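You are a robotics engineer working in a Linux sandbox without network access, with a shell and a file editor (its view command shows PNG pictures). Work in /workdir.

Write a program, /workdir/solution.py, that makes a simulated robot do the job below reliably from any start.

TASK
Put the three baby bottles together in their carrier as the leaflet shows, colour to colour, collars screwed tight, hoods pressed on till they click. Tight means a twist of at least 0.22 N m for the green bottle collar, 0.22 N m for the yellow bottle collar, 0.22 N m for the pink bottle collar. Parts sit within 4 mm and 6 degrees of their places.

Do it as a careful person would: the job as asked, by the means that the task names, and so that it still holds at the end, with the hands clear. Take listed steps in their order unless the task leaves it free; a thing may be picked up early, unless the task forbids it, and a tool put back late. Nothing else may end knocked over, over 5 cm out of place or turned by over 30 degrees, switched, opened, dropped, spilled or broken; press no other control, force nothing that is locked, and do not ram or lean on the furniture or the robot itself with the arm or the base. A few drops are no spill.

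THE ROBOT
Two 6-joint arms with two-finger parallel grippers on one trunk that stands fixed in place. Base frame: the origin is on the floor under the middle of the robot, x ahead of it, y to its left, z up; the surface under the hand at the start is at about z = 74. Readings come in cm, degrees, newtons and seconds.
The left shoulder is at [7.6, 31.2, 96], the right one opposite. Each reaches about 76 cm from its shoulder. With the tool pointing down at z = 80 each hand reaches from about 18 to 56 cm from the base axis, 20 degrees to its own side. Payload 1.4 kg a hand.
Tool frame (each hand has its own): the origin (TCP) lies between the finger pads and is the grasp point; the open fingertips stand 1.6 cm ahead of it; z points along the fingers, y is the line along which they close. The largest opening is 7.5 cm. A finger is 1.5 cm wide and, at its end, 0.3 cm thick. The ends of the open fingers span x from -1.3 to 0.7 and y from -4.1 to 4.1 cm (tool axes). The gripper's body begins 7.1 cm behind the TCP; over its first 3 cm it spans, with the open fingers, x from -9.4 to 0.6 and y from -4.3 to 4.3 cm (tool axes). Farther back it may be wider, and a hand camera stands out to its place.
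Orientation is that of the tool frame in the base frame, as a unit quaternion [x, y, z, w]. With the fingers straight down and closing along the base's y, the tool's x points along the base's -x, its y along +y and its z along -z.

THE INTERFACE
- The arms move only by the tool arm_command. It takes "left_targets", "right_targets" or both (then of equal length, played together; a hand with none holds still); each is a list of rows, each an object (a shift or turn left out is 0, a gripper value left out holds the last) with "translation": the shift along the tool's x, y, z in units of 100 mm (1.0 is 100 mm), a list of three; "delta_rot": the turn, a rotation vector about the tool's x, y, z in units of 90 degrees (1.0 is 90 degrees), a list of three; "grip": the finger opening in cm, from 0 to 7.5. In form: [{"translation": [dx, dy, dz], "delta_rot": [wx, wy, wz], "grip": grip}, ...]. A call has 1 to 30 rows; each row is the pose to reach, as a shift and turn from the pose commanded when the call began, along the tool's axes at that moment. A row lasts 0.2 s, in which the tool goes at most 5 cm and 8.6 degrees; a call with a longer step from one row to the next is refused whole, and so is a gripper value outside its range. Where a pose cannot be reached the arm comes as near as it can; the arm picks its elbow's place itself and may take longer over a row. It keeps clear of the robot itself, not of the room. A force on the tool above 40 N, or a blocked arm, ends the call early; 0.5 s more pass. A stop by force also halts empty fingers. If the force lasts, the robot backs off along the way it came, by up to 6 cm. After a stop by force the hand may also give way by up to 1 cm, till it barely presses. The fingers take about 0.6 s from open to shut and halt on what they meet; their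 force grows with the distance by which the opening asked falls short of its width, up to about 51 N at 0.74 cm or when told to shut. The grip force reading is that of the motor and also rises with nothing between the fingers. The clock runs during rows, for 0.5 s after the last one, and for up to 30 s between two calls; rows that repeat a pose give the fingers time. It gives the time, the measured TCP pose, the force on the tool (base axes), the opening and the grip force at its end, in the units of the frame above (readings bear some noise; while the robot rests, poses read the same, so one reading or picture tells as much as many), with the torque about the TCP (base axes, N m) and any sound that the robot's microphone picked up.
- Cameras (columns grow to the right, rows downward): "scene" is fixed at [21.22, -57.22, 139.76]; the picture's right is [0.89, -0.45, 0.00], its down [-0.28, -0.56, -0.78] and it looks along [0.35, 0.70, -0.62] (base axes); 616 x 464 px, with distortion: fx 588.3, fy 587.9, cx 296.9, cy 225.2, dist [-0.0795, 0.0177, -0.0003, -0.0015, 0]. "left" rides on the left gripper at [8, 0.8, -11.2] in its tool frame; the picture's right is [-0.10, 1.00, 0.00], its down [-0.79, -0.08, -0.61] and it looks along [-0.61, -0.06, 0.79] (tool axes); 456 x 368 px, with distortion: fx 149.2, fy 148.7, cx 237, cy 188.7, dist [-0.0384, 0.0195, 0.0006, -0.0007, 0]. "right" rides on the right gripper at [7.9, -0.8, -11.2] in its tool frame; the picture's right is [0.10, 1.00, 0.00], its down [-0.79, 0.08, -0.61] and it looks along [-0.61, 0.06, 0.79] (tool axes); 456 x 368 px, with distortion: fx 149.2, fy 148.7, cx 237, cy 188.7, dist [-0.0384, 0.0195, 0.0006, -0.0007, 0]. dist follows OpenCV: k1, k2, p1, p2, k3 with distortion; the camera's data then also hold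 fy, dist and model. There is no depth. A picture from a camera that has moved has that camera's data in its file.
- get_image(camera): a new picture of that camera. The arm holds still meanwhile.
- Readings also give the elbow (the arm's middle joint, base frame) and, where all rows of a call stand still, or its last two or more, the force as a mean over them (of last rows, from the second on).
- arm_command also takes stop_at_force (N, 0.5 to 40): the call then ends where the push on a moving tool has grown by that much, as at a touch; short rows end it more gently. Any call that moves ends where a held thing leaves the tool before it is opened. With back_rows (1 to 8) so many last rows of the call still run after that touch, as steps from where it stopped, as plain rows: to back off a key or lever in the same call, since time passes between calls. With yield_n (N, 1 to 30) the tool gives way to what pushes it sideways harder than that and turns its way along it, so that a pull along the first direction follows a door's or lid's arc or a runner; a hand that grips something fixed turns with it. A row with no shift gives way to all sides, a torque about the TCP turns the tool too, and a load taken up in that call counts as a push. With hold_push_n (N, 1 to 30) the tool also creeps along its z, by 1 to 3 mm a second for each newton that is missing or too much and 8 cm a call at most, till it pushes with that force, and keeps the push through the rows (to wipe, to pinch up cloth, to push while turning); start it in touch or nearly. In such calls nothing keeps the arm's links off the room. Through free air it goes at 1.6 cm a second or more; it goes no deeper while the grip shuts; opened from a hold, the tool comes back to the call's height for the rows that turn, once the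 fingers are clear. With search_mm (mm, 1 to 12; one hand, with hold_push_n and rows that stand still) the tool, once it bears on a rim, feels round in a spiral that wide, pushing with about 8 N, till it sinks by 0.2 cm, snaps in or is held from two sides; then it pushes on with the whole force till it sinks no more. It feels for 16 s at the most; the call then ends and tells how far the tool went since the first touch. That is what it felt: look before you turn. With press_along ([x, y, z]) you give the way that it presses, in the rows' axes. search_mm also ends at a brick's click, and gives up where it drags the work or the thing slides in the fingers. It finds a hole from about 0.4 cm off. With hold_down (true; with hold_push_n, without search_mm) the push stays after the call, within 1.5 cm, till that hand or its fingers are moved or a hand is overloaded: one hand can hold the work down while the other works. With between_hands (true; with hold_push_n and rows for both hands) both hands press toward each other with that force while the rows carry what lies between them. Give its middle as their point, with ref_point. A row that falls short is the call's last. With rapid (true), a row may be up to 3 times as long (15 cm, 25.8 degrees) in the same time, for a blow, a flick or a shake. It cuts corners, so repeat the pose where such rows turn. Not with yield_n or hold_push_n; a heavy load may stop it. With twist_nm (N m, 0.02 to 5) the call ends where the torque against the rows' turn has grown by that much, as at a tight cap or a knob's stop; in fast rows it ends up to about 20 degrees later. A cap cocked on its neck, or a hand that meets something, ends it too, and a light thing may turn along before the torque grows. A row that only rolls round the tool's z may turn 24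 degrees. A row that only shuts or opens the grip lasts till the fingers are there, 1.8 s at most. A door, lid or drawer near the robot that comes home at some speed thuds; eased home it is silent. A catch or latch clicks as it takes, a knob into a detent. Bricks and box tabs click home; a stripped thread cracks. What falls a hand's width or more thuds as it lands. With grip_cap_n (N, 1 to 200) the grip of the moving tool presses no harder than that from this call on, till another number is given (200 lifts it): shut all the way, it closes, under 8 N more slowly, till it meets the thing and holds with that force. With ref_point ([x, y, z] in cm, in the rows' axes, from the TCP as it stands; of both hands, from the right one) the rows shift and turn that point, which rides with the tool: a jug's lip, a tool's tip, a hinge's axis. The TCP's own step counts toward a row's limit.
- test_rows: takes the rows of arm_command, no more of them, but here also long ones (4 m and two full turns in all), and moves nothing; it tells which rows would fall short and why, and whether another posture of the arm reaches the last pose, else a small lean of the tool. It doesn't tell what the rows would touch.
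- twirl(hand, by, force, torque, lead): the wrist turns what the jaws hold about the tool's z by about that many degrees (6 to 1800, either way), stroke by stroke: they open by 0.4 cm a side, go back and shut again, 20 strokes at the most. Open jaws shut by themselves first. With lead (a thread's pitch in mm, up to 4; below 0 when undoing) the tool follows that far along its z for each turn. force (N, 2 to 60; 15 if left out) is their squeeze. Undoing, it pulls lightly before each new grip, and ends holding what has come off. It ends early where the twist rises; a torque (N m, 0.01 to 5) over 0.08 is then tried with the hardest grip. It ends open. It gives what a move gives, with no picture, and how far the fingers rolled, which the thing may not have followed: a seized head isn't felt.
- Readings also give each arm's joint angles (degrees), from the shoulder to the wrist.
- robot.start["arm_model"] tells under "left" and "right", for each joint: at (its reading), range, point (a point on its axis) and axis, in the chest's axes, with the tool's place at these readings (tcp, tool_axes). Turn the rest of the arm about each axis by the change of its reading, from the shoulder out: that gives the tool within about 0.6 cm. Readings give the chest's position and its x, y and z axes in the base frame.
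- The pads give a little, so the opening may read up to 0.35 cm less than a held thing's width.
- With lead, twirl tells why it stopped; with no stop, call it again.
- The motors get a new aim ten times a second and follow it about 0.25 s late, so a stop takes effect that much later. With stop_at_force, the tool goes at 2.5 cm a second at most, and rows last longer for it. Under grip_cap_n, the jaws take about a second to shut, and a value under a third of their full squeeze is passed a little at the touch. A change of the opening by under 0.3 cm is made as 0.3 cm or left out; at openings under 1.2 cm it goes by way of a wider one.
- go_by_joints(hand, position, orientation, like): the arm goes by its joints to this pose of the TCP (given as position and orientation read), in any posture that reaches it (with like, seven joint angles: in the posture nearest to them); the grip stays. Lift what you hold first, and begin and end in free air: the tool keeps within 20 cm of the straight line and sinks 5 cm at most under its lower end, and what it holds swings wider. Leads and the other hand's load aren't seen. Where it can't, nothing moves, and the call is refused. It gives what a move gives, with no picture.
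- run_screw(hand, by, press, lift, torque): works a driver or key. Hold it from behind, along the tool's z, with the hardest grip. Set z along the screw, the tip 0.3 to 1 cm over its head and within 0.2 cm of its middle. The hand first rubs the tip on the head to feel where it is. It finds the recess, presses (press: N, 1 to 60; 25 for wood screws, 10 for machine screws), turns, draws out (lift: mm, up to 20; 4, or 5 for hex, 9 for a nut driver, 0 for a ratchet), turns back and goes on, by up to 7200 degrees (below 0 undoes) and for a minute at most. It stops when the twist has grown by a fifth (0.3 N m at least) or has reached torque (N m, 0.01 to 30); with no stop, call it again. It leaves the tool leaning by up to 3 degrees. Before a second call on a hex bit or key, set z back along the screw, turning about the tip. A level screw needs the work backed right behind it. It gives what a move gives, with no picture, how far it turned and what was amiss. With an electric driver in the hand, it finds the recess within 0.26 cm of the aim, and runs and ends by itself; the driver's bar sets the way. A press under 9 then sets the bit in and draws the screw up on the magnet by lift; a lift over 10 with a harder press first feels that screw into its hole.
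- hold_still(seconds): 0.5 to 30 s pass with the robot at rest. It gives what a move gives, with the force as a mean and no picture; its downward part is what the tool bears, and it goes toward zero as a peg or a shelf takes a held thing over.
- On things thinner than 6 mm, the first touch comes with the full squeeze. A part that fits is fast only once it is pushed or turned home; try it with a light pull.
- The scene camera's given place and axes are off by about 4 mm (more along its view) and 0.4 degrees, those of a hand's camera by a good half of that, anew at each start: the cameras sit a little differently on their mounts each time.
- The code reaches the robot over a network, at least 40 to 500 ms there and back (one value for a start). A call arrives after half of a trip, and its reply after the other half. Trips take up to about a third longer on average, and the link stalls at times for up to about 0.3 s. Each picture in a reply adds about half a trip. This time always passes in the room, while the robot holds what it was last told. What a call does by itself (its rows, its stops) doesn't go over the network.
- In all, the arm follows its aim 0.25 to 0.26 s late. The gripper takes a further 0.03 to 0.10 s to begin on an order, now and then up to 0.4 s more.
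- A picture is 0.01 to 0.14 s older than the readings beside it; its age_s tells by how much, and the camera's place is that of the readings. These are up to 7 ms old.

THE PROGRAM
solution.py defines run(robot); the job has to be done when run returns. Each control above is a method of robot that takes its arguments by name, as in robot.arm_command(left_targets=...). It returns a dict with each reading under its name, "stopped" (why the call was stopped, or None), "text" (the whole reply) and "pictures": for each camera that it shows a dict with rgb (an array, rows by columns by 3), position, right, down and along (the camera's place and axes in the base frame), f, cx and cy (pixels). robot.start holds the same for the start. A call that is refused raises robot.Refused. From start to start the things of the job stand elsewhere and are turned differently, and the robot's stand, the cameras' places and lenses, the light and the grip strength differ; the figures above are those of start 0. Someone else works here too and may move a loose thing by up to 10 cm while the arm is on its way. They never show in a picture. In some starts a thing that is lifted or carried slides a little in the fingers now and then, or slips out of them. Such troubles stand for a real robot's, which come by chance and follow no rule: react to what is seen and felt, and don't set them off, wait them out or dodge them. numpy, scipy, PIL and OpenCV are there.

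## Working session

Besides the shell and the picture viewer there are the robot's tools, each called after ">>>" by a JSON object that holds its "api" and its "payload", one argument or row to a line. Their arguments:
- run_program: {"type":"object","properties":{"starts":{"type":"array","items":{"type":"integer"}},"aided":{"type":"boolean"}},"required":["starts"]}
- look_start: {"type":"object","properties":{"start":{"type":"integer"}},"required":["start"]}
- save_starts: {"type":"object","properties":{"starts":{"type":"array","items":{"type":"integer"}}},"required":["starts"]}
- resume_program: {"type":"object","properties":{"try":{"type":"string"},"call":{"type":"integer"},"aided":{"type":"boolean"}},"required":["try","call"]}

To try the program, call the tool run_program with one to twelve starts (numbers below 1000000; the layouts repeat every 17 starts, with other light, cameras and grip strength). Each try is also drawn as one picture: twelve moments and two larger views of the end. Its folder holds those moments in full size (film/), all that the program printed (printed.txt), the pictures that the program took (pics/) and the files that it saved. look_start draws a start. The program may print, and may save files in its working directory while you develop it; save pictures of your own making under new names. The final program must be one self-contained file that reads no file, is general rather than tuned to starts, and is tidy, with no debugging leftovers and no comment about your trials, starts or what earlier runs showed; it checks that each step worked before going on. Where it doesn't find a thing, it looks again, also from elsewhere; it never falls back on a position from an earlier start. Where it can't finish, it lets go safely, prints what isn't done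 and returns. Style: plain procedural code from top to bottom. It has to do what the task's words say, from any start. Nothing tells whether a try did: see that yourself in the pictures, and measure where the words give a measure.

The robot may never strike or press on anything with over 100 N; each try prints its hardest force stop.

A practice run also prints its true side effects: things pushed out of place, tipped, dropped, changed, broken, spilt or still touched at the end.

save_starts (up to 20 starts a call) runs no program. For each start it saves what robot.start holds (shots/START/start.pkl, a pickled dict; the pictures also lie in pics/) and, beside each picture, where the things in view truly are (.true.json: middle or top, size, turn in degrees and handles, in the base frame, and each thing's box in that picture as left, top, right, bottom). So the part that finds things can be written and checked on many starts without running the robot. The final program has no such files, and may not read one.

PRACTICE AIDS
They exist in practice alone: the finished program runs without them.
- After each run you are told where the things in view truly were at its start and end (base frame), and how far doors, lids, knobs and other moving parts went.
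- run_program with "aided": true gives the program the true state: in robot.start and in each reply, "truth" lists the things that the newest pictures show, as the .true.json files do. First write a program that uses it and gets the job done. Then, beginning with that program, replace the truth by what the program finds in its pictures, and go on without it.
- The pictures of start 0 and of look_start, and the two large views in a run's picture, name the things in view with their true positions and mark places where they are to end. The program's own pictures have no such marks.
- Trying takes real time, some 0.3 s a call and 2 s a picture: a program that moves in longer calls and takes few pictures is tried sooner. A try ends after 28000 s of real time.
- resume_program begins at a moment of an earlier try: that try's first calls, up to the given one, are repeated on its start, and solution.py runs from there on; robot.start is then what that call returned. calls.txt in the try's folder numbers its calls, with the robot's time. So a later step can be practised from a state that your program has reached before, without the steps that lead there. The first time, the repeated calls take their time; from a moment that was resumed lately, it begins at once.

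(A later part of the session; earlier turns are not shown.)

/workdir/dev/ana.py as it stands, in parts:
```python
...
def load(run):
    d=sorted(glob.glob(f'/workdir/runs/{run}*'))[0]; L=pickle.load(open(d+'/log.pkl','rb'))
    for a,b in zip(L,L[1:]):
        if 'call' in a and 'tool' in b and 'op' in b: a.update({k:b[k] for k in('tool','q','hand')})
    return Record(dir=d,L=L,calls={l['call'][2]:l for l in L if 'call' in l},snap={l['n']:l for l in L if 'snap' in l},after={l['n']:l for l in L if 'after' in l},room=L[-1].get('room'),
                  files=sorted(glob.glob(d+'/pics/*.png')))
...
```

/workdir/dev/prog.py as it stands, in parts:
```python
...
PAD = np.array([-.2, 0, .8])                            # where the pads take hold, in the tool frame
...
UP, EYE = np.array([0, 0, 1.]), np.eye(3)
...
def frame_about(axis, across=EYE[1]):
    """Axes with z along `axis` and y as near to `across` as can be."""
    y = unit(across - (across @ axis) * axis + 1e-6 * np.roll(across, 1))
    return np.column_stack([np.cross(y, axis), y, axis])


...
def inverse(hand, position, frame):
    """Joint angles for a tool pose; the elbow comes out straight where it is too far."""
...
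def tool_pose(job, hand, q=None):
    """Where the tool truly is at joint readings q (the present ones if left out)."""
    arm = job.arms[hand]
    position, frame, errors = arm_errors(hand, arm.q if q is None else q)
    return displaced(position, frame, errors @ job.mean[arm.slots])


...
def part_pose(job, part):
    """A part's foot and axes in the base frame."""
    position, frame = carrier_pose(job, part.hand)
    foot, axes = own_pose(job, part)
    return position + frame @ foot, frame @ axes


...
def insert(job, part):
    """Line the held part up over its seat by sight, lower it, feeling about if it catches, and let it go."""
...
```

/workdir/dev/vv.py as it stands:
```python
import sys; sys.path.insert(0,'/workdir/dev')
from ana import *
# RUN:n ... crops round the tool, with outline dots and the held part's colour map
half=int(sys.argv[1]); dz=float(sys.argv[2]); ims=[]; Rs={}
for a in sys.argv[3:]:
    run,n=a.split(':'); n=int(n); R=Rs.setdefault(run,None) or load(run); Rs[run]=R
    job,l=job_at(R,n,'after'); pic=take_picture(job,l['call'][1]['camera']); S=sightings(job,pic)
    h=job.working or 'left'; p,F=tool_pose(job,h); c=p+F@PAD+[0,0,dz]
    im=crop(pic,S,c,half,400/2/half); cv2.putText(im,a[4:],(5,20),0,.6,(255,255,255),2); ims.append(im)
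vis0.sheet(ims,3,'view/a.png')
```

View /workdir/runs/037_start8/film.png

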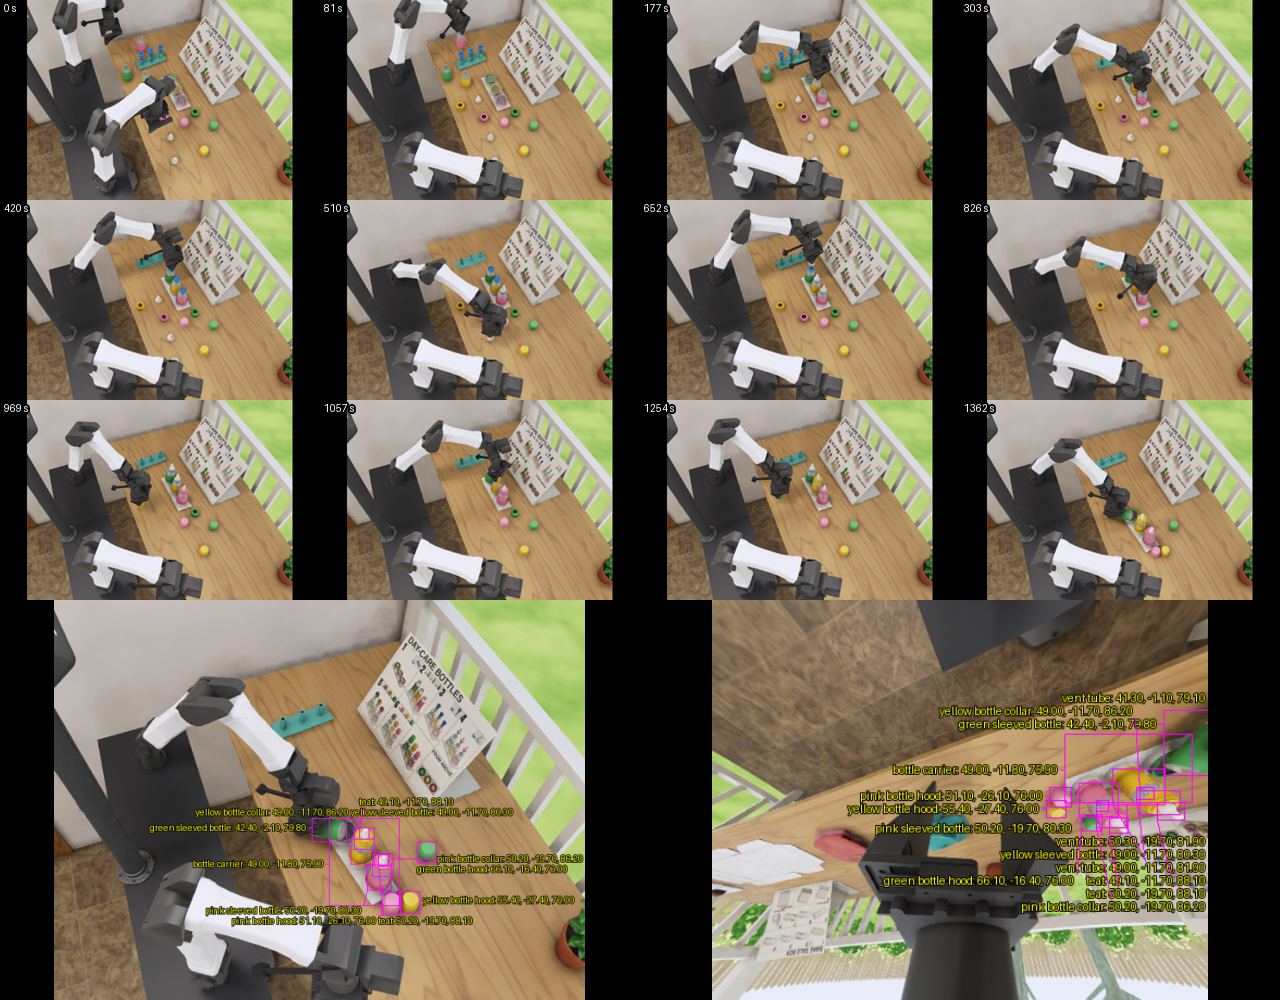

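```bash
cd /workdir && cat dev/raw.py; python3 dev/raw.py 037_start8 605 633 | cut -c1-230; python3 - <<'E'
import sys; sys.path.insert(0,'dev')
from ana import *
R=load('037_start8')
for n in range(607,634):
    l=R.calls[n]
    T={t['name']:t for t in l.get('truth') or []}
    print(n,l['call'][0][:3],[(k[6:10]+k[-6:],t['centre'],t['tilt'],t.get('turned',t.get('turn'))) for k,t in T.items() if k.startswith('green') and 'hood' not in k] if l['call'][0]=='get_image' else '')
E
```

```text
import sys; sys.path.insert(0,'/workdir/dev')
from ana import *
R=load(sys.argv[1])
for n in range(int(sys.argv[2]),int(sys.argv[3])+1):
    l=R.calls[n]; nm,k,_=l['call']
    if nm!='arm_command': print(n,nm,k); continue
    h='left' if 'left_targets' in k else 'right'; rows=k[h+'_targets']; o={a:b for a,b in k.items() if 'targets' not in a}
    print(n,l['ctx'][-1][:7],h[0],len(rows),'tr',10*np.array(rows[-1]['translation']),'rot',(90*np.array(rows[-1]['delta_rot'])).round(1),'g',rows[-1].get('grip'),o or '','t',l['time_s'],'p',l[h+'_position'],'F',l[h+'_wrist_force'],'op',l[h+'_opening'],l[h+'_grip_force'],l['stopped'] or '')
605 travel l 12 tr [-15.36  14.23  -9.14] rot [ -5.5   0.7 -13.7] g None  t 1257.9 p [51.45, 20.31, 95.72] F [-7.4, 1.3, -3.2] op 4.62 13.9 
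606 travel l 6 tr [-4.44  0.23  2.47] rot [0.4 0.3 0.4] g None  t 1260.0 p [56.39, 19.23, 94.89] F [-10.7, 1.4, -3.4] op 4.62 13.8 
607 get_image {'camera': 'left'}
608 get_image {'camera': 'scene'}
609 insert l 13 tr [ 1.34 -0.07  3.96] rot [0.1 0.8 0.3] g None {'stop_at_force': 20} t 1264.9 p [56.19, 19.25, 90.18] F [10.0, -2.9, 1.2] op 4.62 13.4 
610 get_image {'camera': 'left'}
611 settle l 5 tr [-0.13  0.03 -0.01] rot [-0.2 -0.6  0. ] g None  t 1267.5 p [56.24, 19.28, 90.23] F [2.7, -0.8, -2.2] op 4.62 13.5 
612 settle l 5 tr [-0.14 -0.03 -0.07] rot [-0.1 -0.5  0. ] g None  t 1269.3 p [56.32, 19.22, 90.3] F [-1.5, 0.1, -3.0] op 4.62 13.9 
613 settle l 5 tr [-0.07 -0.01 -0.04] rot [-0.1 -0.2 -0.1] g None  t 1271.2 p [56.53, 19.11, 90.55] F [-5.0, 0.0, -2.1] op 4.62 14.2 
614 settle l 5 tr [0.11 0.02 0.05] rot [-0.1  0.2 -0.1] g None  t 1273.1 p [56.41, 19.19, 90.39] F [9.0, -2.0, 1.6] op 4.62 14.3 
615 lower l 6 tr [ 0.28 -0.    0.73] rot [-0.2 -0.  -0. ] g None  t 1275.1 p [56.31, 19.08, 89.61] F [10.9, -2.2, 0.8] op 4.62 14.2 
616 lower l 6 tr [0.18 0.07 0.58] rot [-0.  -0.1 -0.1] g None  t 1277.2 p [56.49, 19.1, 89.25] F [8.5, -1.8, 3.2] op 4.62 13.4 
617 lower l 6 tr [0.33 0.03 0.68] rot [-0.1  0.2 -0.1] g None  t 1279.2 p [56.53, 19.1, 88.77] F [0.2, -0.1, 2.6] op 4.62 13.2 
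618 insert l 8 tr [-0.7   0.   -1.86] rot [0. 0. 0.] g None  t 1281.7 p [56.7, 19.12, 90.65] F [-8.8, 2.4, -1.4] op 4.62 13.2 
619 get_image {'camera': 'left'}
620 settle l 22 tr [ 5.37 -0.26  3.52] rot [ 0.3 17.9 -0.1] g None  t 1287.8 p [54.89, 19.48, 86.54] F [-4.0, 0.5, 14.6] op 4.51 15.0 
621 settle l 8 tr [ 1.37 -0.09  0.63] rot [ 0.2  3.8 -0.1] g None  t 1290.2 p [54.13, 19.61, 85.81] F [0.7, 0.5, 18.2] op 4.54 15.6 
622 settle l 7 tr [ 0.96 -0.05  0.36] rot [ 0.2  2.7 -0.1] g None  t 1292.5 p [50.48, 20.21, 84.87] F [-7.6, -0.3, 6.0] op 4.41 9.6 
623 settle l 7 tr [-1.13  0.17 -0.05] rot [-0.3 -2.9 -0. ] g None  t 1294.8 p [51.16, 20.15, 84.86] F [5.3, -1.5, 7.9] op 4.41 9.7 
624 settle l 8 tr [-1.37  0.13 -0.7 ] rot [-0.3 -3.9  0. ] g None  t 1297.2 p [52.57, 19.96, 84.94] F [9.2, -1.1, 3.8] op 4.41 8.6 
625 settle l 5 tr [ 0.02 -0.01 -0.04] rot [-0.1  0.   0. ] g None  t 1299.1 p [52.62, 19.93, 84.95] F [-7.2, 1.0, -1.7] op 4.41 9.2 
626 back_ou l 2 tr [0. 0. 0.] rot [0. 0. 0.] g 0.0 {'grip_cap_n': 15} t 1300.3 p [52.62, 19.93, 84.96] F [-5.8, 1.3, -1.7] op 4.41 8.9 
627 back_ou l 2 tr [0. 0. 0.] rot [0. 0. 0.] g 0.0 {'grip_cap_n': 15} t 1301.7 p [52.62, 19.96, 84.97] F [-6.2, 1.1, -2.2] op 4.41 9.0 
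628 travel l 11 tr [  1.13 -21.43  -6.47] rot [  4.6 -15.9  29.7] g None  t 1305.0 p [45.71, 0.69, 90.85] F [10.4, -5.3, 0.0] op 4.41 10.0 
629 travel l 5 tr [ 0.74 -0.53  0.56] rot [1.7 0.8 0.3] g None  t 1306.9 p [45.41, 0.86, 90.36] F [5.9, -2.8, 1.3] op 4.41 9.1 
630 travel l 8 tr [ 7.4  -4.74  8.72] rot [1.7 0.8 0. ] g None  t 1309.3 p [39.01, 1.06, 80.19] F [3.3, 0.7, 1.6] op 4.51 15.1 
631 travel l 5 tr [ 0.2  -0.38  0.32] rot [ 0.6 -0.2  0.2] g None  t 1311.2 p [38.83, 0.97, 79.91] F [2.2, 4.4, 5.2] op 4.51 15.1 
632 get_image {'camera': 'left'}
633 settle l 14 tr [2.36 0.25 4.1 ] rot [ 0.7 -3.2 -0.4] g None  t 1316.7 p [37.84, 0.15, 75.92] F [0.8, -0.5, 17.7] op 4.39 15.4 
607 get [('sleebottle', [56.7, 19.2, 80.3], 0, None), ('bottcollar', [56.7, 19.2, 93.7], 1, None)]
608 get [('sleebottle', [56.7, 19.2, 80.3], 0, None), ('bottcollar', [56.7, 19.2, 93.7], 1, None)]
609 arm 
610 get [('sleebottle', [56.7, 19.2, 80.3], 0, None), ('bottcollar', [56.4, 19.2, 88.8], 3, None)]
611 arm 
612 arm 
613 arm 
614 arm 
615 arm 
616 arm 
617 arm 
618 arm 
619 get [('sleebottle', [56.7, 19.2, 80.3], 0, None), ('bottcollar', [57.0, 19.1, 89.5], 7, None)]
620 arm 
621 arm 
622 arm 
623 arm 
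624 arm 
625 arm 
626 arm 
627 arm 
628 arm 
629 arm 
630 arm 
631 arm 
632 get [('sleebottle', [44.0, -2.2, 81.0], 81, None), ('bottcollar', [39.1, 1.6, 82.0], 81, None)]
633 arm 
```

```bash
cd /workdir && python3 dev/vv.py 50 -2 037_start8:607 037_start8:610 037_start8:619 037_start8:608 037_start8:632
```

```text
(no output)
```

View /workdir/view/a.png

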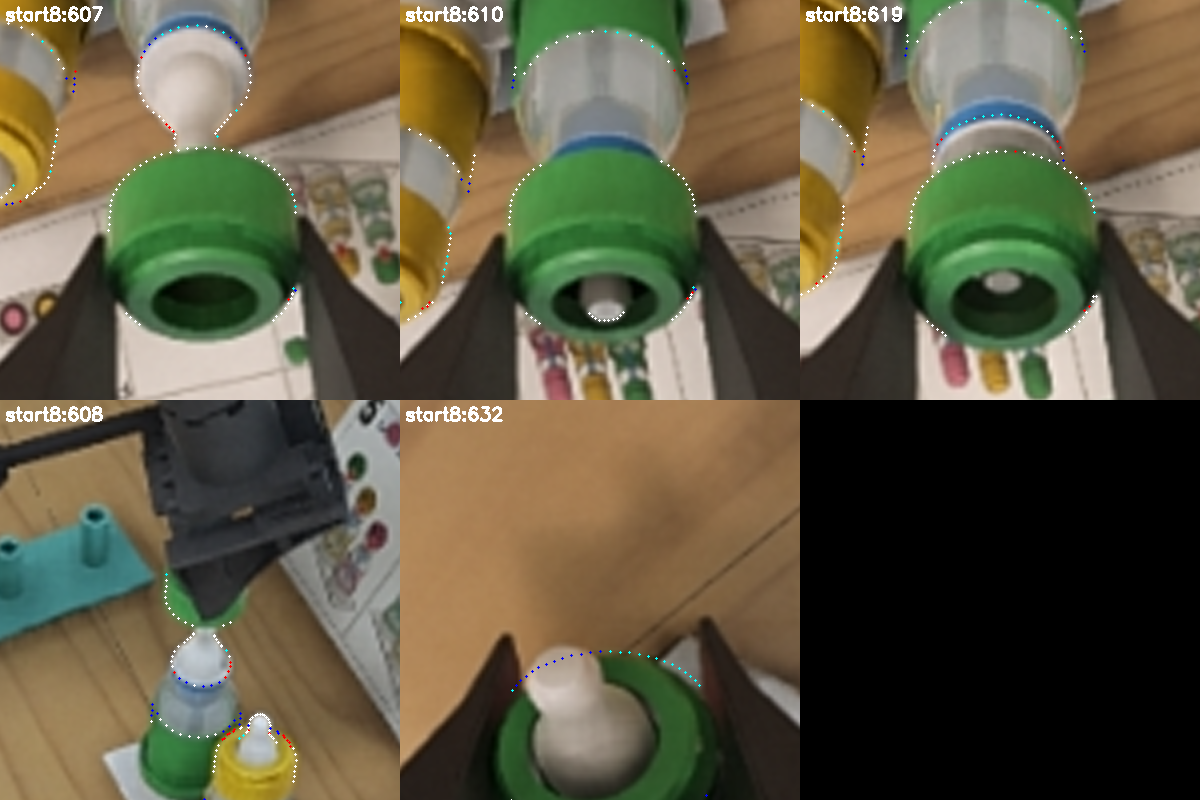

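```bash
cd /workdir && for s in 2 5 10 8; do echo "== $s"; grep -n -B9 -A6 "TROUBLE" runs/037_start$s/trace.txt | grep -v "STEP\|sought" | cut -d: -f2- | cut -c1-235 | sed 's/^[0-9]*-//' | awk '!/green collar/' | head -$([ $s = 8 ] && echo 16 || echo 48); done
```

```text
== 2
211   look left vent 28/1.00 tilt 1.3/0 e[0.27 0.58 0.16] | bottle 26/0.88 tilt 0.1/0 e[0.36 0.44 0.02] | REL [-0.09  0.14  0.14] | off [0.11 0.08 0.14]
212   look scene vent 0/0.00 tilt 1.3/0 e[0.28 0.57 0.16] | bottle 11/1.00 tilt 0.1/0 e[0.37 0.43 0.01] | REL [-0.1   0.14  0.14] | off [0.11 0.08 0.14]
212 FIT white teat -> green try 1 t 407.4 cpu 45
212  plan left lean 10 yaw 330 way [0. 0. 1.] cost 0.1 at [39.29  6.15 74.05] detour []
216   look left teat 60/1.00 tilt 0.1/0 e[0.39 0.34 0.02]
219   look left teat 80/0.86 tilt 0.1/0 e[0.39 0.34 0.02]
221  DOUBT white teat
221 TROUBLE the fingers missed the white teat
221  back_out left
228   look scene 
230   look left 
232   look left 
234   look left 
-
269   lower reached -0.09 F [3.4 0.1 3. ]
274   look left teat 70/0.57 tilt 2.1/0 e[0.25 0.46 0.  ] | bottle 20/0.65 tilt 0.1/0 e[0.17 0.46 0.  ] | REL [ 0.08 -0.   -0.  ] | off [-0.   -0.08  0.02]
17/0.2
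275 FIT white teat -> yellow try 1 t 563.7 cpu 103
275  plan left lean 25 yaw 330 way [0. 0. 1.] cost 1.5 at [ 44.47 -13.02  74.06] detour []
279   look left teat 66/0.98 tilt 0.1/0 e[0.48 0.27 0.04]
282   look left teat 80/0.95 tilt 0.1/0 e[0.48 0.27 0.04]
287  DOUBT white teat
287 TROUBLE the fingers missed the white teat
287  back_out left
296   look scene 
298   look left 
300   look left 
302   look left 
== 5
155   look left vent 31/1.00 tilt 0.0/0 e[0.33 0.43 0.02]
158   look left vent 40/0.85 tilt 0.0/0 e[0.32 0.44 0.02]
163   look left vent* 79/0.94 tilt 2.9/4 e[0.34 0.51 0.19]
164   look scene vent* 0/0.00 tilt 2.9/4 e[0.34 0.51 0.19]
164  picked 3.43
164  insert
16/0.3
24/0.0
172   look left vent* 62/0.87 tilt 2.5/10 e[0.63 0.32 0.48] | bottle 0/0.00 tilt 0.1/0 e[ 0.49  0.52 -0.01] | REL [ 0.14 -0.2   0.48] | off [ 5.21 -2.71  2.19]
178 TROUBLE the left hand does not get into place
178  back_out left
179 FIT blue vent -> yellow try 2 t 327.5 cpu 47
179  insert
182   look left vent* 85/0.73 tilt 8.6/12 e[0.91 0.9  0.85] | bottle 12/0.82 tilt 0.1/0 e[ 0.53  0.51 -0.01] | REL [0.39 0.39 0.86] | off [-0.38  1.97 10.81]
23/0.0 cy:11/0.0
-
222   look left vent* 83/1.00 tilt 0.5/1 e[0.45 0.54 0.16] | bottle 12/1.00 tilt 0.0/0 e[ 0.57  0.44 -0.01] | REL [-0.12  0.1   0.18] | off [-0.44  0.24 10.58]
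38/0.3
226   look left vent* 84/0.99 tilt 0.6/0 e[0.47 0.5  0.2 ] | bottle 12/1.00 tilt 0.0/0 e[ 0.56  0.43 -0.02] | REL [-0.09  0.07  0.21] | off [ 0.16 -0.15  9.71]
232   lower reached 1.09 F [-0.2  0.6  2.4]
237   look left vent 28/1.00 tilt 0.7/0 e[0.41 0.42 0.11] | bottle 16/0.88 tilt 0.0/0 e[ 0.52  0.42 -0.01] | REL [-0.11  0.    0.12] | off [0.04 0.03 0.12]
238   look scene vent 23/1.00 tilt 0.4/0 e[0.39 0.46 0.21] | bottle 13/1.00 tilt 0.0/0 e[ 0.55  0.43 -0.01] | REL [-0.16  0.03  0.22] | off [0.01 0.05 0.22]
238 FIT white teat -> pink try 1 t 431.4 cpu 56
238 TROUBLE no hand can take the white teat to its place
238  back_out left
239 FIT white teat -> pink try 2 t 438.8 cpu 61
239 TROUBLE no hand can take the white teat to its place
239  back_out left
240 FIT white teat -> pink try 3 t 445.5 cpu 67
240 TROUBLE no hand can take the white teat to its place
240  back_out left
241 FIT white teat -> pink try 1 t 451.6 cpu 72
241  plan left lean 15 yaw 0 way [0. 0. 1.] cost 0.3 at [32.53 30.59 74.01] detour []
244   look left teat 66/1.00 tilt 0.0/0 e[ 0.34  0.42 -0.01]
247   look left teat 80/0.97 tilt 0.0/0 e[ 0.35  0.42 -0.01]
-
284   look scene teat* 0/0.00 tilt 0.2/15 e[0.47 0.42 0.07]
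284  picked 2.61
284  insert
288   look right teat* 66/0.44 tilt 1.4/15 e[ 0.47  0.59 -0.07] | bottle 28/0.77 tilt 0.3/0 e[ 0.52  0.49 -0.02] | REL [-0.04  0.1  -0.06] | off [-0.17 -0.27  3.07]
290   look scene teat* 0/0.00 tilt 0.8/14 e[ 0.55  0.47 -0.02] | bottle 14/0.92 tilt 0.3/0 e[ 0.52  0.5  -0.02] | REL [ 0.03 -0.03 -0.  ] | off [-0.11 -0.07  3.32]
68/0.4
296   lower reached 0.22 F [-1.8 -1.2  3.6]
301   look right teat 70/0.88 tilt 11.8/12 e[ 0.56  0.49 -0.13] | bottle 26/0.81 tilt 0.3/0 e[ 0.49  0.41 -0.02] | REL [ 0.08  0.08 -0.11] | off [ 0.62 -0.15  0.26]
302   look scene teat 14/0.64 tilt 11.9/12 e[ 0.53  0.46 -0.07] | bottle 14/0.93 tilt 0.3/0 e[ 0.5   0.45 -0.02] | REL [ 0.04  0.01 -0.04] | off [ 0.59 -0.22  0.33]
302 TROUBLE the white teat does not sit right
302  back_out right
305 FIT white teat -> yellow try 2 t 558.5 cpu 82
== 10
302   look scene teat* 5/1.00 tilt 0.0/0 e[0.6  0.17 0.  ]
302  picked 2.04
302  insert
65/0.2
307   look scene teat* 8/0.88 tilt 0.0/1 e[0.5  0.49 0.14] | bottle 12/1.00 tilt 0.1/0 e[0.49 0.38 0.03] | REL [0.01 0.12 0.11] | off [-0.08  0.01  3.63]
309   look right teat* 70/0.48 tilt 0.4/3 e[0.41 0.35 0.17] | bottle 36/1.00 tilt 0.1/0 e[0.49 0.37 0.03] | REL [-0.07 -0.03  0.14] | off [-0.26 -0.35  0.56]
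315   lower reached 0.08 F [6.2 5.5 3.1]
35/0.2
321   look scene teat 6/0.50 tilt 11.5/0 e[0.41 0.39 0.04] | bottle 12/1.00 tilt 0.1/0 e[0.51 0.37 0.02] | REL [-0.1   0.01  0.02] | off [-0.11  0.32  0.09]
321 TROUBLE the white teat does not sit right
321  back_out right
322 FIT white teat -> pink try 2 t 567.9 cpu 64
322  plan left lean 20 yaw 315 way [0. 0. 1.] cost 0.4 at [51.09 14.3  86.11] detour []
15/0.1
331   look left teat 80/0.85 tilt 3.1/0 e[0.45 0.52 0.09]
== 8
283   look scene teat* 7/1.00 tilt 1.2/0 e[-0.72 -0.91 -0.02]
283  picked 1.74
283  insert
60/0.3
289   look scene teat* 13/0.85 tilt 0.3/2 e[-0.8  -1.   -0.16] | bottle 20/0.57 tilt 0.1/0 e[-0.75 -1.05 -0.01] | REL [-0.04  0.05 -0.15] | off [ 0.04 -0.05  3.58]
291   look left teat* 60/0.55 tilt 0.9/3 e[-0.88 -1.01 -0.  ] | bottle 26/0.86 tilt 0.1/0 e[-0.77 -1.05 -0.01] | REL [-0.11  0.04  0.01] | off [-0.45  0.04  0.83]
299   lower reached 0.07 F [-9.   1.3  2.2]
304   look left teat 68/0.72 tilt 8.8/9 e[-0.65 -1.13 -0.33] | bottle 18/0.78 tilt 0.1/0 e[-0.79 -0.93 -0.01] | REL [ 0.14 -0.2  -0.32] | off [-0.08 -0.1   0.03]
305   look scene teat 26/0.85 tilt 8.5/9 e[-0.83 -1.09 -0.13] | bottle 20/0.57 tilt 0.1/0 e[-0.79 -0.96 -0.01] | REL [-0.04 -0.14 -0.12] | off [-0.26 -0.04  0.23]
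305 TROUBLE the white teat does not sit right
305  back_out left
306 FIT white teat -> green try 2 t 626.2 cpu 63
306  plan left lean 30 yaw 345 way [0. 0. 1.] cost 0.9 at [55.36 18.3  86.21] detour []
308   look left teat 72/0.63 tilt 8.6/9 e[-0.82 -1.09 -0.13]
311   look left teat 88/0.50 tilt 9.1/9 e[-0.81 -1.09 -0.13]
-
```

```bash
cd /workdir && cat > dev/tr.sh <<'E'
awk -v a=$2 -v b=$3 '$1>=a && $1<=b' /workdir/runs/$1/trace.txt | grep -v "STEP\|   F \[" | grep -v "look [a-z]* *$" | cut -c1-${4:-215}
E
sh dev/tr.sh 037_start5 151 205; python3 dev/raw.py 037_start5 165 181 | cut -c1-200; python3 dev/raw.py 037_start2 217 222 | cut -c1-200;  python3 dev/raw.py 037_start2 283 288 | cut -c1-200; grep -h picked runs/03[567]*/trace.txt | awk '{print $3}' | sort -n | awk '$1<3' | tr '\n' ' '
```

```text
152   look left vent 28/1.00 tilt 0.8/0 e[0.6  0.49 0.12] | bottle 24/1.00 tilt 0.1/0 e[ 0.52  0.42 -0.01] | REL [0.08 0.07 0.13] | off [0.03 0.02 0.13]
153   look scene vent 12/1.00 tilt 0.7/0 e[0.61 0.52 0.1 ] | bottle 15/0.93 tilt 0.1/0 e[ 0.52  0.45 -0.01] | REL [0.09 0.07 0.11] | off [0.03 0.02 0.11] stray cy:45/0.3 hg:32/0.3
153 FIT blue vent -> yellow try 1 t 274.0 cpu 41
153  plan left lean 10 yaw 30 way [0. 0. 1.] cost 0.2 at [39.13 43.83 74.82] detour []
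155   look left vent 31/1.00 tilt 0.0/0 e[0.33 0.43 0.02]
158   look left vent 40/0.85 tilt 0.0/0 e[0.32 0.44 0.02]
163   look left vent* 79/0.94 tilt 2.9/4 e[0.34 0.51 0.19]
164   look scene vent* 0/0.00 tilt 2.9/4 e[0.34 0.51 0.19]
164  picked 3.43
164  insert
168   look left vent* 82/0.92 tilt 0.4/1 e[0.49 0.5  0.22] | bottle 12/0.96 tilt 0.1/0 e[ 0.49  0.52 -0.01] | REL [-0.   -0.03  0.22] | off [-0.33  0.07 10.72] stray tw:16/0.3
170   look scene vent* 12/1.00 tilt 19.7/2 e[ 1.59 -0.11  0.25] | bottle 9/0.89 tilt 0.1/0 e[ 0.49  0.52 -0.01] | REL [ 1.1  -0.63  0.26] | off [ 2.07 -1.47 10.92] stray cy:24/0.0
172   look left vent* 62/0.87 tilt 2.5/10 e[0.63 0.32 0.48] | bottle 0/0.00 tilt 0.1/0 e[ 0.49  0.52 -0.01] | REL [ 0.14 -0.2   0.48] | off [ 5.21 -2.71  2.19]
178 TROUBLE the left hand does not get into place
178  back_out left
179 FIT blue vent -> yellow try 2 t 327.5 cpu 47
179  insert
182   look left vent* 85/0.73 tilt 8.6/12 e[0.91 0.9  0.85] | bottle 12/0.82 tilt 0.1/0 e[ 0.53  0.51 -0.01] | REL [0.39 0.39 0.86] | off [-0.38  1.97 10.81]
189   look scene vent* 23/0.00 tilt 0.9/4 e[1.09 1.17 0.88] | bottle 14/0.92 tilt 0.1/0 e[ 0.52  0.51 -0.01] | REL [0.57 0.66 0.89] | off [ 0.42 -0.29 10.39] stray vb:23/0.0 cy:11/0.0
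191   look left vent* 85/0.66 tilt 1.2/3 e[0.9  0.81 0.71] | bottle 12/1.00 tilt 0.1/0 e[ 0.54  0.52 -0.01] | REL [0.37 0.29 0.72] | off [-0.79  0.06  9.32]
202   lower reached 1.16 F [0.5 0.7 3.7]
165 travel l 5 tr [-0.34 -0.01 -2.94] rot [-0.   0.  -0.1] g None  t 297.8 p [38.55, 42.66, 93.24] F [5.9, 1.7, 0.0] op 3.43 14.7 
166 travel l 15 tr [ 12.44 -27.86  -5.76] rot [ 9.6 -1.4 59.2] g None  t 301.4 p [41.5, 11.97, 97.94] F [-7.2, 3.6, -3.7] op 3.43 15.6 
167 travel l 5 tr [0.08 0.05 0.62] rot [-0.1  0.2  0.5] g None  t 303.0 p [41.3, 11.99, 97.4] F [2.1, -0.9, 2.1] op 3.43 15.4 
168 get_image {'camera': 'left'}
169 settle l 5 tr [-0.15  0.04  0.19] rot [-0.1 -0.2  0.5] g None  t 305.4 p [41.39, 12.0, 97.27] F [-6.4, 4.2, -2.4] op 3.43 15.0 
170 get_image {'camera': 'scene'}
171 insert l 27 tr [-4.69  0.56  9.38] rot [-1.7  9.2  0.1] g None {'stop_at_force': 20} t 312.5 p [47.18, 8.9, 88.84] F [-8.8, 5.4, -1.0] op 3.43 15.1 
172 get_image {'camera': 'left'}
173 settle l 22 tr [ 2.25 -0.12 -8.32] rot [-0.3 -5.9 -0.1] g None  t 318.0 p [45.21, 9.97, 96.67] F [2.2, -0.7, -2.8] op 3.43 15.2 
174 settle l 7 tr [ 1.2  -0.03  0.53] rot [-0.1  2.6 -0.3] g None  t 320.1 p [44.06, 10.6, 96.14] F [2.0, -1.4, -0.5] op 3.43 15.4 
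175 settle l 5 tr [ 0.23 -0.01  0.34] rot [-0.1  0.8 -0.3] g None  t 321.6 p [44.01, 10.57, 96.1] F [-3.5, 2.1, -0.3] op 3.43 14.9 
176 settle l 5 tr [0.28 0.01 0.3 ] rot [-0.   0.8 -0.3] g None  t 323.2 p [43.86, 10.7, 95.87] F [-0.7, 1.1, 1.1] op 3.43 14.8 
177 settle l 5 tr [ 0.19 -0.01  0.17] rot [0.2 0.5 0. ] g None  t 324.9 p [43.54, 10.9, 95.49] F [4.7, -1.2, 2.2] op 3.43 14.9 
178 settle l 5 tr [-0.07 -0.01 -0.05] rot [ 0.1 -0.2  0.1] g None  t 326.5 p [43.54, 10.9, 95.48] F [4.1, -1.8, 1.6] op 3.43 15.3 
179 back_ou l 2 tr [0. 0. 0.] rot [0. 0. 0.] g 0.0 {'grip_cap_n': 12} t 327.5 p [43.53, 10.91, 95.48] F [3.8, -2.1, 1.7] op 3.43 15.6 
180 travel l 20 tr [ 3.76 -0.07 -1.46] rot [  9.6   3.3 104.7] g None  t 332.1 p [40.4, 12.76, 96.78] F [6.5, -3.6, 1.7] op 3.43 15.5 
181 travel l 5 tr [ 0.03  0.76 -0.06] rot [-2.   0.2  0.7] g None  t 333.7 p [40.7, 12.37, 96.76] F [1.1, -0.3, -0.9] op 3.43 15.1 
217 pick l 9 tr [0.24 0.19 2.26] rot [-0.1 -0.2 -0.2] g None {'stop_at_force': 20} t 424.1 p [38.66, 5.21, 79.53] F [0.0, 0.7, 2.3] op 4.12 0.1 
218 pick l 10 tr [0.57 0.2  2.47] rot [-0.2 -0.1 -0.1] g None {'stop_at_force': 20} t 426.9 p [38.62, 5.32, 76.84] F [-2.3, 0.9, 1.5] op 4.12 0.1 
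219 get_image {'camera': 'left'}
220 settle l 5 tr [ 0.05 -0.05  0.33] rot [-0.  -0.2 -0.1] g None  t 429.3 p [38.63, 5.25, 76.58] F [-1.8, 0.7, 1.7] op 4.12 0.0 
221 pick l 2 tr [0. 0. 0.] rot [0. 0. 0.] g 0.0 {'grip_cap_n': 3} t 431.1 p [38.48, 5.36, 76.34] F [1.5, -0.5, 0.7] op 3.17 2.4 
222 back_ou l 2 tr [0. 0. 0.] rot [0. 0. 0.] g 4.77  t 432.4 p [38.75, 5.22, 76.5] F [0.2, -0.5, 0.4] op 4.77 0.1 
283 settle l 6 tr [ 0.39 -0.14  0.5 ] rot [ 0.2  0.1 -0.1] g None  t 585.6 p [43.57, -13.75, 76.85] F [-1.5, 1.5, 0.4] op 4.21 0.0 
284 settle l 5 tr [-0.11 -0.1  -0.07] rot [0.1 0.  0.2] g None  t 587.4 p [43.8, -14.12, 77.28] F [-7.7, 8.1, 1.1] op 4.21 0.1 
285 settle l 5 tr [0.2  0.05 0.05] rot [-0.3  0.4  0.2] g None  t 589.2 p [43.66, -14.13, 77.14] F [-7.8, 10.1, 1.0] op 4.21 0.1 
286 settle l 5 tr [0.1  0.09 0.01] rot [-0.1  0.2  0.1] g None  t 591.0 p [43.58, -13.94, 76.95] F [-5.3, 7.7, 0.0] op 4.21 0.1 
287 pick l 2 tr [0. 0. 0.] rot [0. 0. 0.] g 0.0 {'grip_cap_n': 3} t 592.8 p [43.51, -13.88, 76.89] F [5.0, -6.7, 1.7] op 2.92 5.3 
288 back_ou l 2 tr [0. 0. 0.] rot [0. 0. 0.] g 4.52  t 594.2 p [43.51, -13.85, 76.85] F [0.6, -0.8, 1.0] op 4.51 0.1 
1.74 1.74 1.78 1.78 1.8 1.83 1.85 1.85 1.86 1.97 1.99 2.0 2.02 2.02 2.02 2.03 2.03 2.03 2.04 2.04 2.04 2.04 2.04 2.05 2.05 2.06 2.06 2.06 2.09 2.1 2.11 2.11 2.42 2.61 2.63 2.68 2.9 
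```

```bash
cd /workdir && grep -B3 "picked 2\.[4-9]\|picked 1\.7" runs/03[567]*/trace.txt | grep "teat\*\|picked" | grep -v scene | cut -c1-120; python3 - <<'E'
import sys; sys.path.insert(0,'dev')
from ana import *
for run in ['037_start2','037_start5','037_start8','037_start10','036_start0','036_start13','036_start4']:
    R=load(run)
    for n,l in R.calls.items():
        k=l['call'][1]
        if k.get('grip_cap_n')==3 and l['ctx'][-1]=='pick':
            h=l.get('hand') or ('left' if 'left_targets' in k else 'right'); b=R.calls[n-1]
            m=max(x for x in R.after if x<n); job=pickle.loads(R.after[m]['after']); p=[p for p in job.parts if p.slots[0]==R.after[m]['focus'][0]][0]
            f,a=part_pose(job,p)
            P0,F0=tool_pose(job,h,inverse(h,np.array(b[h+'_position']),Rotation.from_quat(b[h+'_orientation']).as_matrix()))
            P1,F1=tool_pose(job,h,inverse(h,np.array(l[h+'_position']),Rotation.from_quat(l[h+'_orientation']).as_matrix()))
            nx=[R.calls[n+i][h+'_opening'] for i in (1,2)]
            print(run,n,h,'lean %.0f'%np.degrees(np.arctan2(-F0[2,0],-F0[2,2])),'bank %.1f'%np.degrees(F0[2,1]),'pad before',(P0+F0@PAD-f)@frame_about(UP,F0[:,1]),'after',(P1+F1@PAD-f)@frame_about(UP,F0[:,1]),'op',b[h+'_opening'],'->',l[h+'_opening'],nx,'gf',l[h+'_grip_force'],'dt %.1f'%(l['time_s']-b['time_s']),l['stopped'] or '')
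E
```

```text
runs/035_start13/trace.txt-266   look right teat* 0.7/0.21 tilt 0.8/0 e[-1.29  0.17 -0.11] stray bg:0.0 tw:0.2
runs/035_start13/trace.txt:266  picked 1.78
runs/036_start0/trace.txt-243   look left teat* 53/0.08 tilt 0.3/15 e[-0.62  0.87 -0.26] stray tw:53/0.1
runs/036_start0/trace.txt:244  picked 2.63
runs/036_start0/trace.txt-284   look right teat* 70/0.37 tilt 0.1/0 e[-0.13  1.01  0.31]
runs/036_start0/trace.txt:285  picked 1.74
runs/036_start13/trace.txt-239   look left teat* 40/0.18 tilt 0.8/20 e[ 0.45 -0.66 -0.36] stray tw:40/0.2
runs/036_start13/trace.txt:240  picked 2.9
runs/036_start13/trace.txt-268   look right teat* 57/0.53 tilt 0.6/13 e[ 1.03 -0.64 -0.1 ]
runs/036_start13/trace.txt:269  picked 2.42
runs/037_start2/trace.txt-326   look left teat* 72/0.71 tilt 0.8/0 e[0.38 0.25 0.05]
runs/037_start2/trace.txt:327  picked 1.78
runs/037_start2/trace.txt-360   look left teat* 54/0.58 tilt 15.2/5 e[0.03 0.46 0.07]
runs/037_start2/trace.txt:361  picked 2.68
runs/037_start5/trace.txt-283   look right teat* 68/0.53 tilt 0.2/15 e[0.47 0.42 0.07]
runs/037_start5/trace.txt:284  picked 2.61
runs/037_start8/trace.txt-282   look left teat* 47/0.76 tilt 1.3/0 e[-0.73 -0.9  -0.02]
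runs/037_start8/trace.txt:283  picked 1.74
037_start2 221 left lean 10 bank 0.0 pad before [ 0.01 -0.01  1.85] after [-0.17  0.01  1.61] op 4.12 -> 3.17 [4.77, 4.77] gf 2.4 dt 1.8 
037_start2 253 left lean 20 bank 0.1 pad before [ 0.07 -0.08  1.87] after [0.09 0.   1.89] op 4.17 -> 2.11 [2.11, 2.11] gf 1.7 dt 2.4 
037_start2 287 left lean 25 bank -0.0 pad before [-0.01 -0.    1.85] after [-0.1   0.02  1.8 ] op 4.21 -> 2.92 [4.51, 4.51] gf 5.3 dt 1.8 
037_start2 323 left lean 35 bank 0.2 pad before [-0.04  0.07  2.03] after [ 0.11 -0.01  1.98] op 4.12 -> 1.68 [1.78, 1.78] gf 2.7 dt 3.3 
037_start2 357 left lean 20 bank -0.0 pad before [ 0.15 -0.01  1.95] after [ 0.26 -0.02  1.83] op 4.21 -> 2.68 [2.68, 2.68] gf 2.7 dt 2.2 
037_start5 249 left lean 15 bank -0.1 pad before [ 0.06 -0.01  1.88] after [-0.02 -0.02  1.83] op 4.13 -> 1.99 [1.99, 1.99] gf 2.4 dt 2.5 
037_start5 280 right lean 30 bank -0.2 pad before [-0.01 -0.1   2.01] after [0.2  0.02 2.03] op 4.21 -> 2.57 [2.61, 2.61] gf 11.8 dt 2.4 
037_start5 313 left lean 17 bank 0.4 pad before [-0.35  0.06  1.77] after [-0.24  0.08  1.74] op 4.21 -> 1.83 [1.83, 1.83] gf 16.4 dt 2.9 
037_start5 339 left lean 0 bank 0.2 pad before [0.1  0.02 1.82] after [-0.02  0.07  1.69] op 4.25 -> 2.11 [2.11, 2.11] gf 2.2 dt 2.5 
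037_start8 216 right lean 40 bank 0.1 pad before [-0.06  0.01  1.97] after [-0.02 -0.07  1.93] op 4.2 -> 2.04 [2.04, 2.04] gf 2.6 dt 2.7 
037_start8 248 left lean 25 bank 0.1 pad before [0.   0.   1.86] after [ 0.15 -0.    1.9 ] op 4.18 -> 2.04 [2.04, 2.04] gf 2.7 dt 2.7 
037_start8 279 left lean 20 bank -0.0 pad before [ 0.03 -0.06  1.98] after [ 0.13 -0.01  1.92] op 4.22 -> 1.78 [1.74, 1.74] gf 13.7 dt 3.2 
037_start8 313 left lean 21 bank -2.7 pad before [0.35 0.08 1.97] after [0.5  0.08 2.16] op 4.2 -> 2.04 [2.04, 2.04] gf 2.1 dt 2.7 
037_start10 236 left lean 20 bank 0.2 pad before [ 0.02 -0.04  1.89] after [ 0.1  -0.06  1.83] op 4.13 -> 1.97 [1.97, 1.97] gf 2.6 dt 2.4 
037_start10 269 left lean 35 bank 0.3 pad before [ 0.03 -0.05  1.93] after [0.21 0.08 1.99] op 4.18 -> 2.02 [2.02, 2.02] gf 2.6 dt 2.4 
037_start10 298 right lean 40 bank -0.1 pad before [-0.09  0.04  2.01] after [-0.1   0.08  2.01] op 4.2 -> 2.04 [2.04, 2.04] gf 2.7 dt 2.4 
037_start10 334 left lean 17 bank 0.3 pad before [0.2  0.07 1.89] after [0.14 0.09 1.88] op 4.22 -> 2.04 [2.04, 2.04] gf 1.6 dt 2.4 
036_start0 209 left lean 20 bank -0.1 pad before [-0.01  0.02  1.92] after [-0.05  0.06  1.7 ] op 4.17 -> 2.02 [2.02, 2.02] gf 2.2 dt 2.7 
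036_start0 240 left lean 20 bank -0.3 pad before [-0.04 -0.09  1.71] after [0.04 0.06 1.65] op 4.23 -> 2.66 [2.63, 2.63] gf 6.1 dt 2.0 
036_start0 270 right lean 45 bank 0.0 pad before [-0.07  0.    1.78] after [ 0.15 -0.06  2.03] op 4.2 -> 1.93 [3.53, 3.53] gf 3.4 dt 2.8 stopped in row 2 (right hand): the held thing left the tool; the commanded pose is now the measured one
036_start0 281 right lean 45 bank 0.2 pad before [0.06 0.02 1.94] after [0.06 0.07 1.86] op 4.23 -> 2.07 [1.74, 1.74] gf 2.4 dt 2.7 
036_start13 204 left lean 10 bank 0.1 pad before [0.04 0.09 1.91] after [0.09 0.09 1.75] op 4.34 -> 1.85 [1.85, 1.85] gf 6.3 dt 2.4 
036_start13 236 left lean 20 bank 0.2 pad before [0.12 0.17 2.06] after [0.03 0.07 1.96] op 4.17 -> 2.9 [2.9, 2.9] gf 2.2 dt 1.8 
036_start13 265 right lean 15 bank 0.2 pad before [-0.   -0.02  1.82] after [0.05 0.03 1.79] op 4.2 -> 2.87 [2.38, 2.42] gf 13.8 dt 2.0 
036_start13 291 left lean 10 bank -0.0 pad before [0.02 0.   1.93] after [0.13 0.03 1.85] op 4.2 -> 2.06 [2.06, 2.06] gf 1.7 dt 2.5 
036_start4 201 right lean 10 bank -0.2 pad before [-0.01  0.06  1.77] after [ 0.07 -0.1   1.75] op 4.2 -> 1.78 [1.77, 1.8] gf 14.4 dt 2.9 
036_start4 231 left lean 10 bank 0.4 pad before [-0.07 -0.04  1.88] after [ 0.22 -0.04  1.87] op 4.17 -> 2.02 [2.02, 2.02] gf 2.8 dt 2.4 
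036_start4 268 left lean 10 bank -0.3 pad before [-0.22 -0.11  1.58] after [-0.04 -0.08  1.74] op 4.21 -> 1.85 [1.85, 1.85] gf 5.9 dt 2.3 
```

```bash
cd /workdir && sed -i 's/^    im=crop(pic,S,c,half,400\/2\/half)/    im=crop(pic,S,c,half,400\/2\/half,not os.environ.get("NODOTS"))/' dev/vv.py && NODOTS=1 python3 dev/vv.py 32 0 037_start5:283 036_start0:243 036_start13:239 036_start13:268 037_start2:360 037_start2:256
```

```text
(no output)
```

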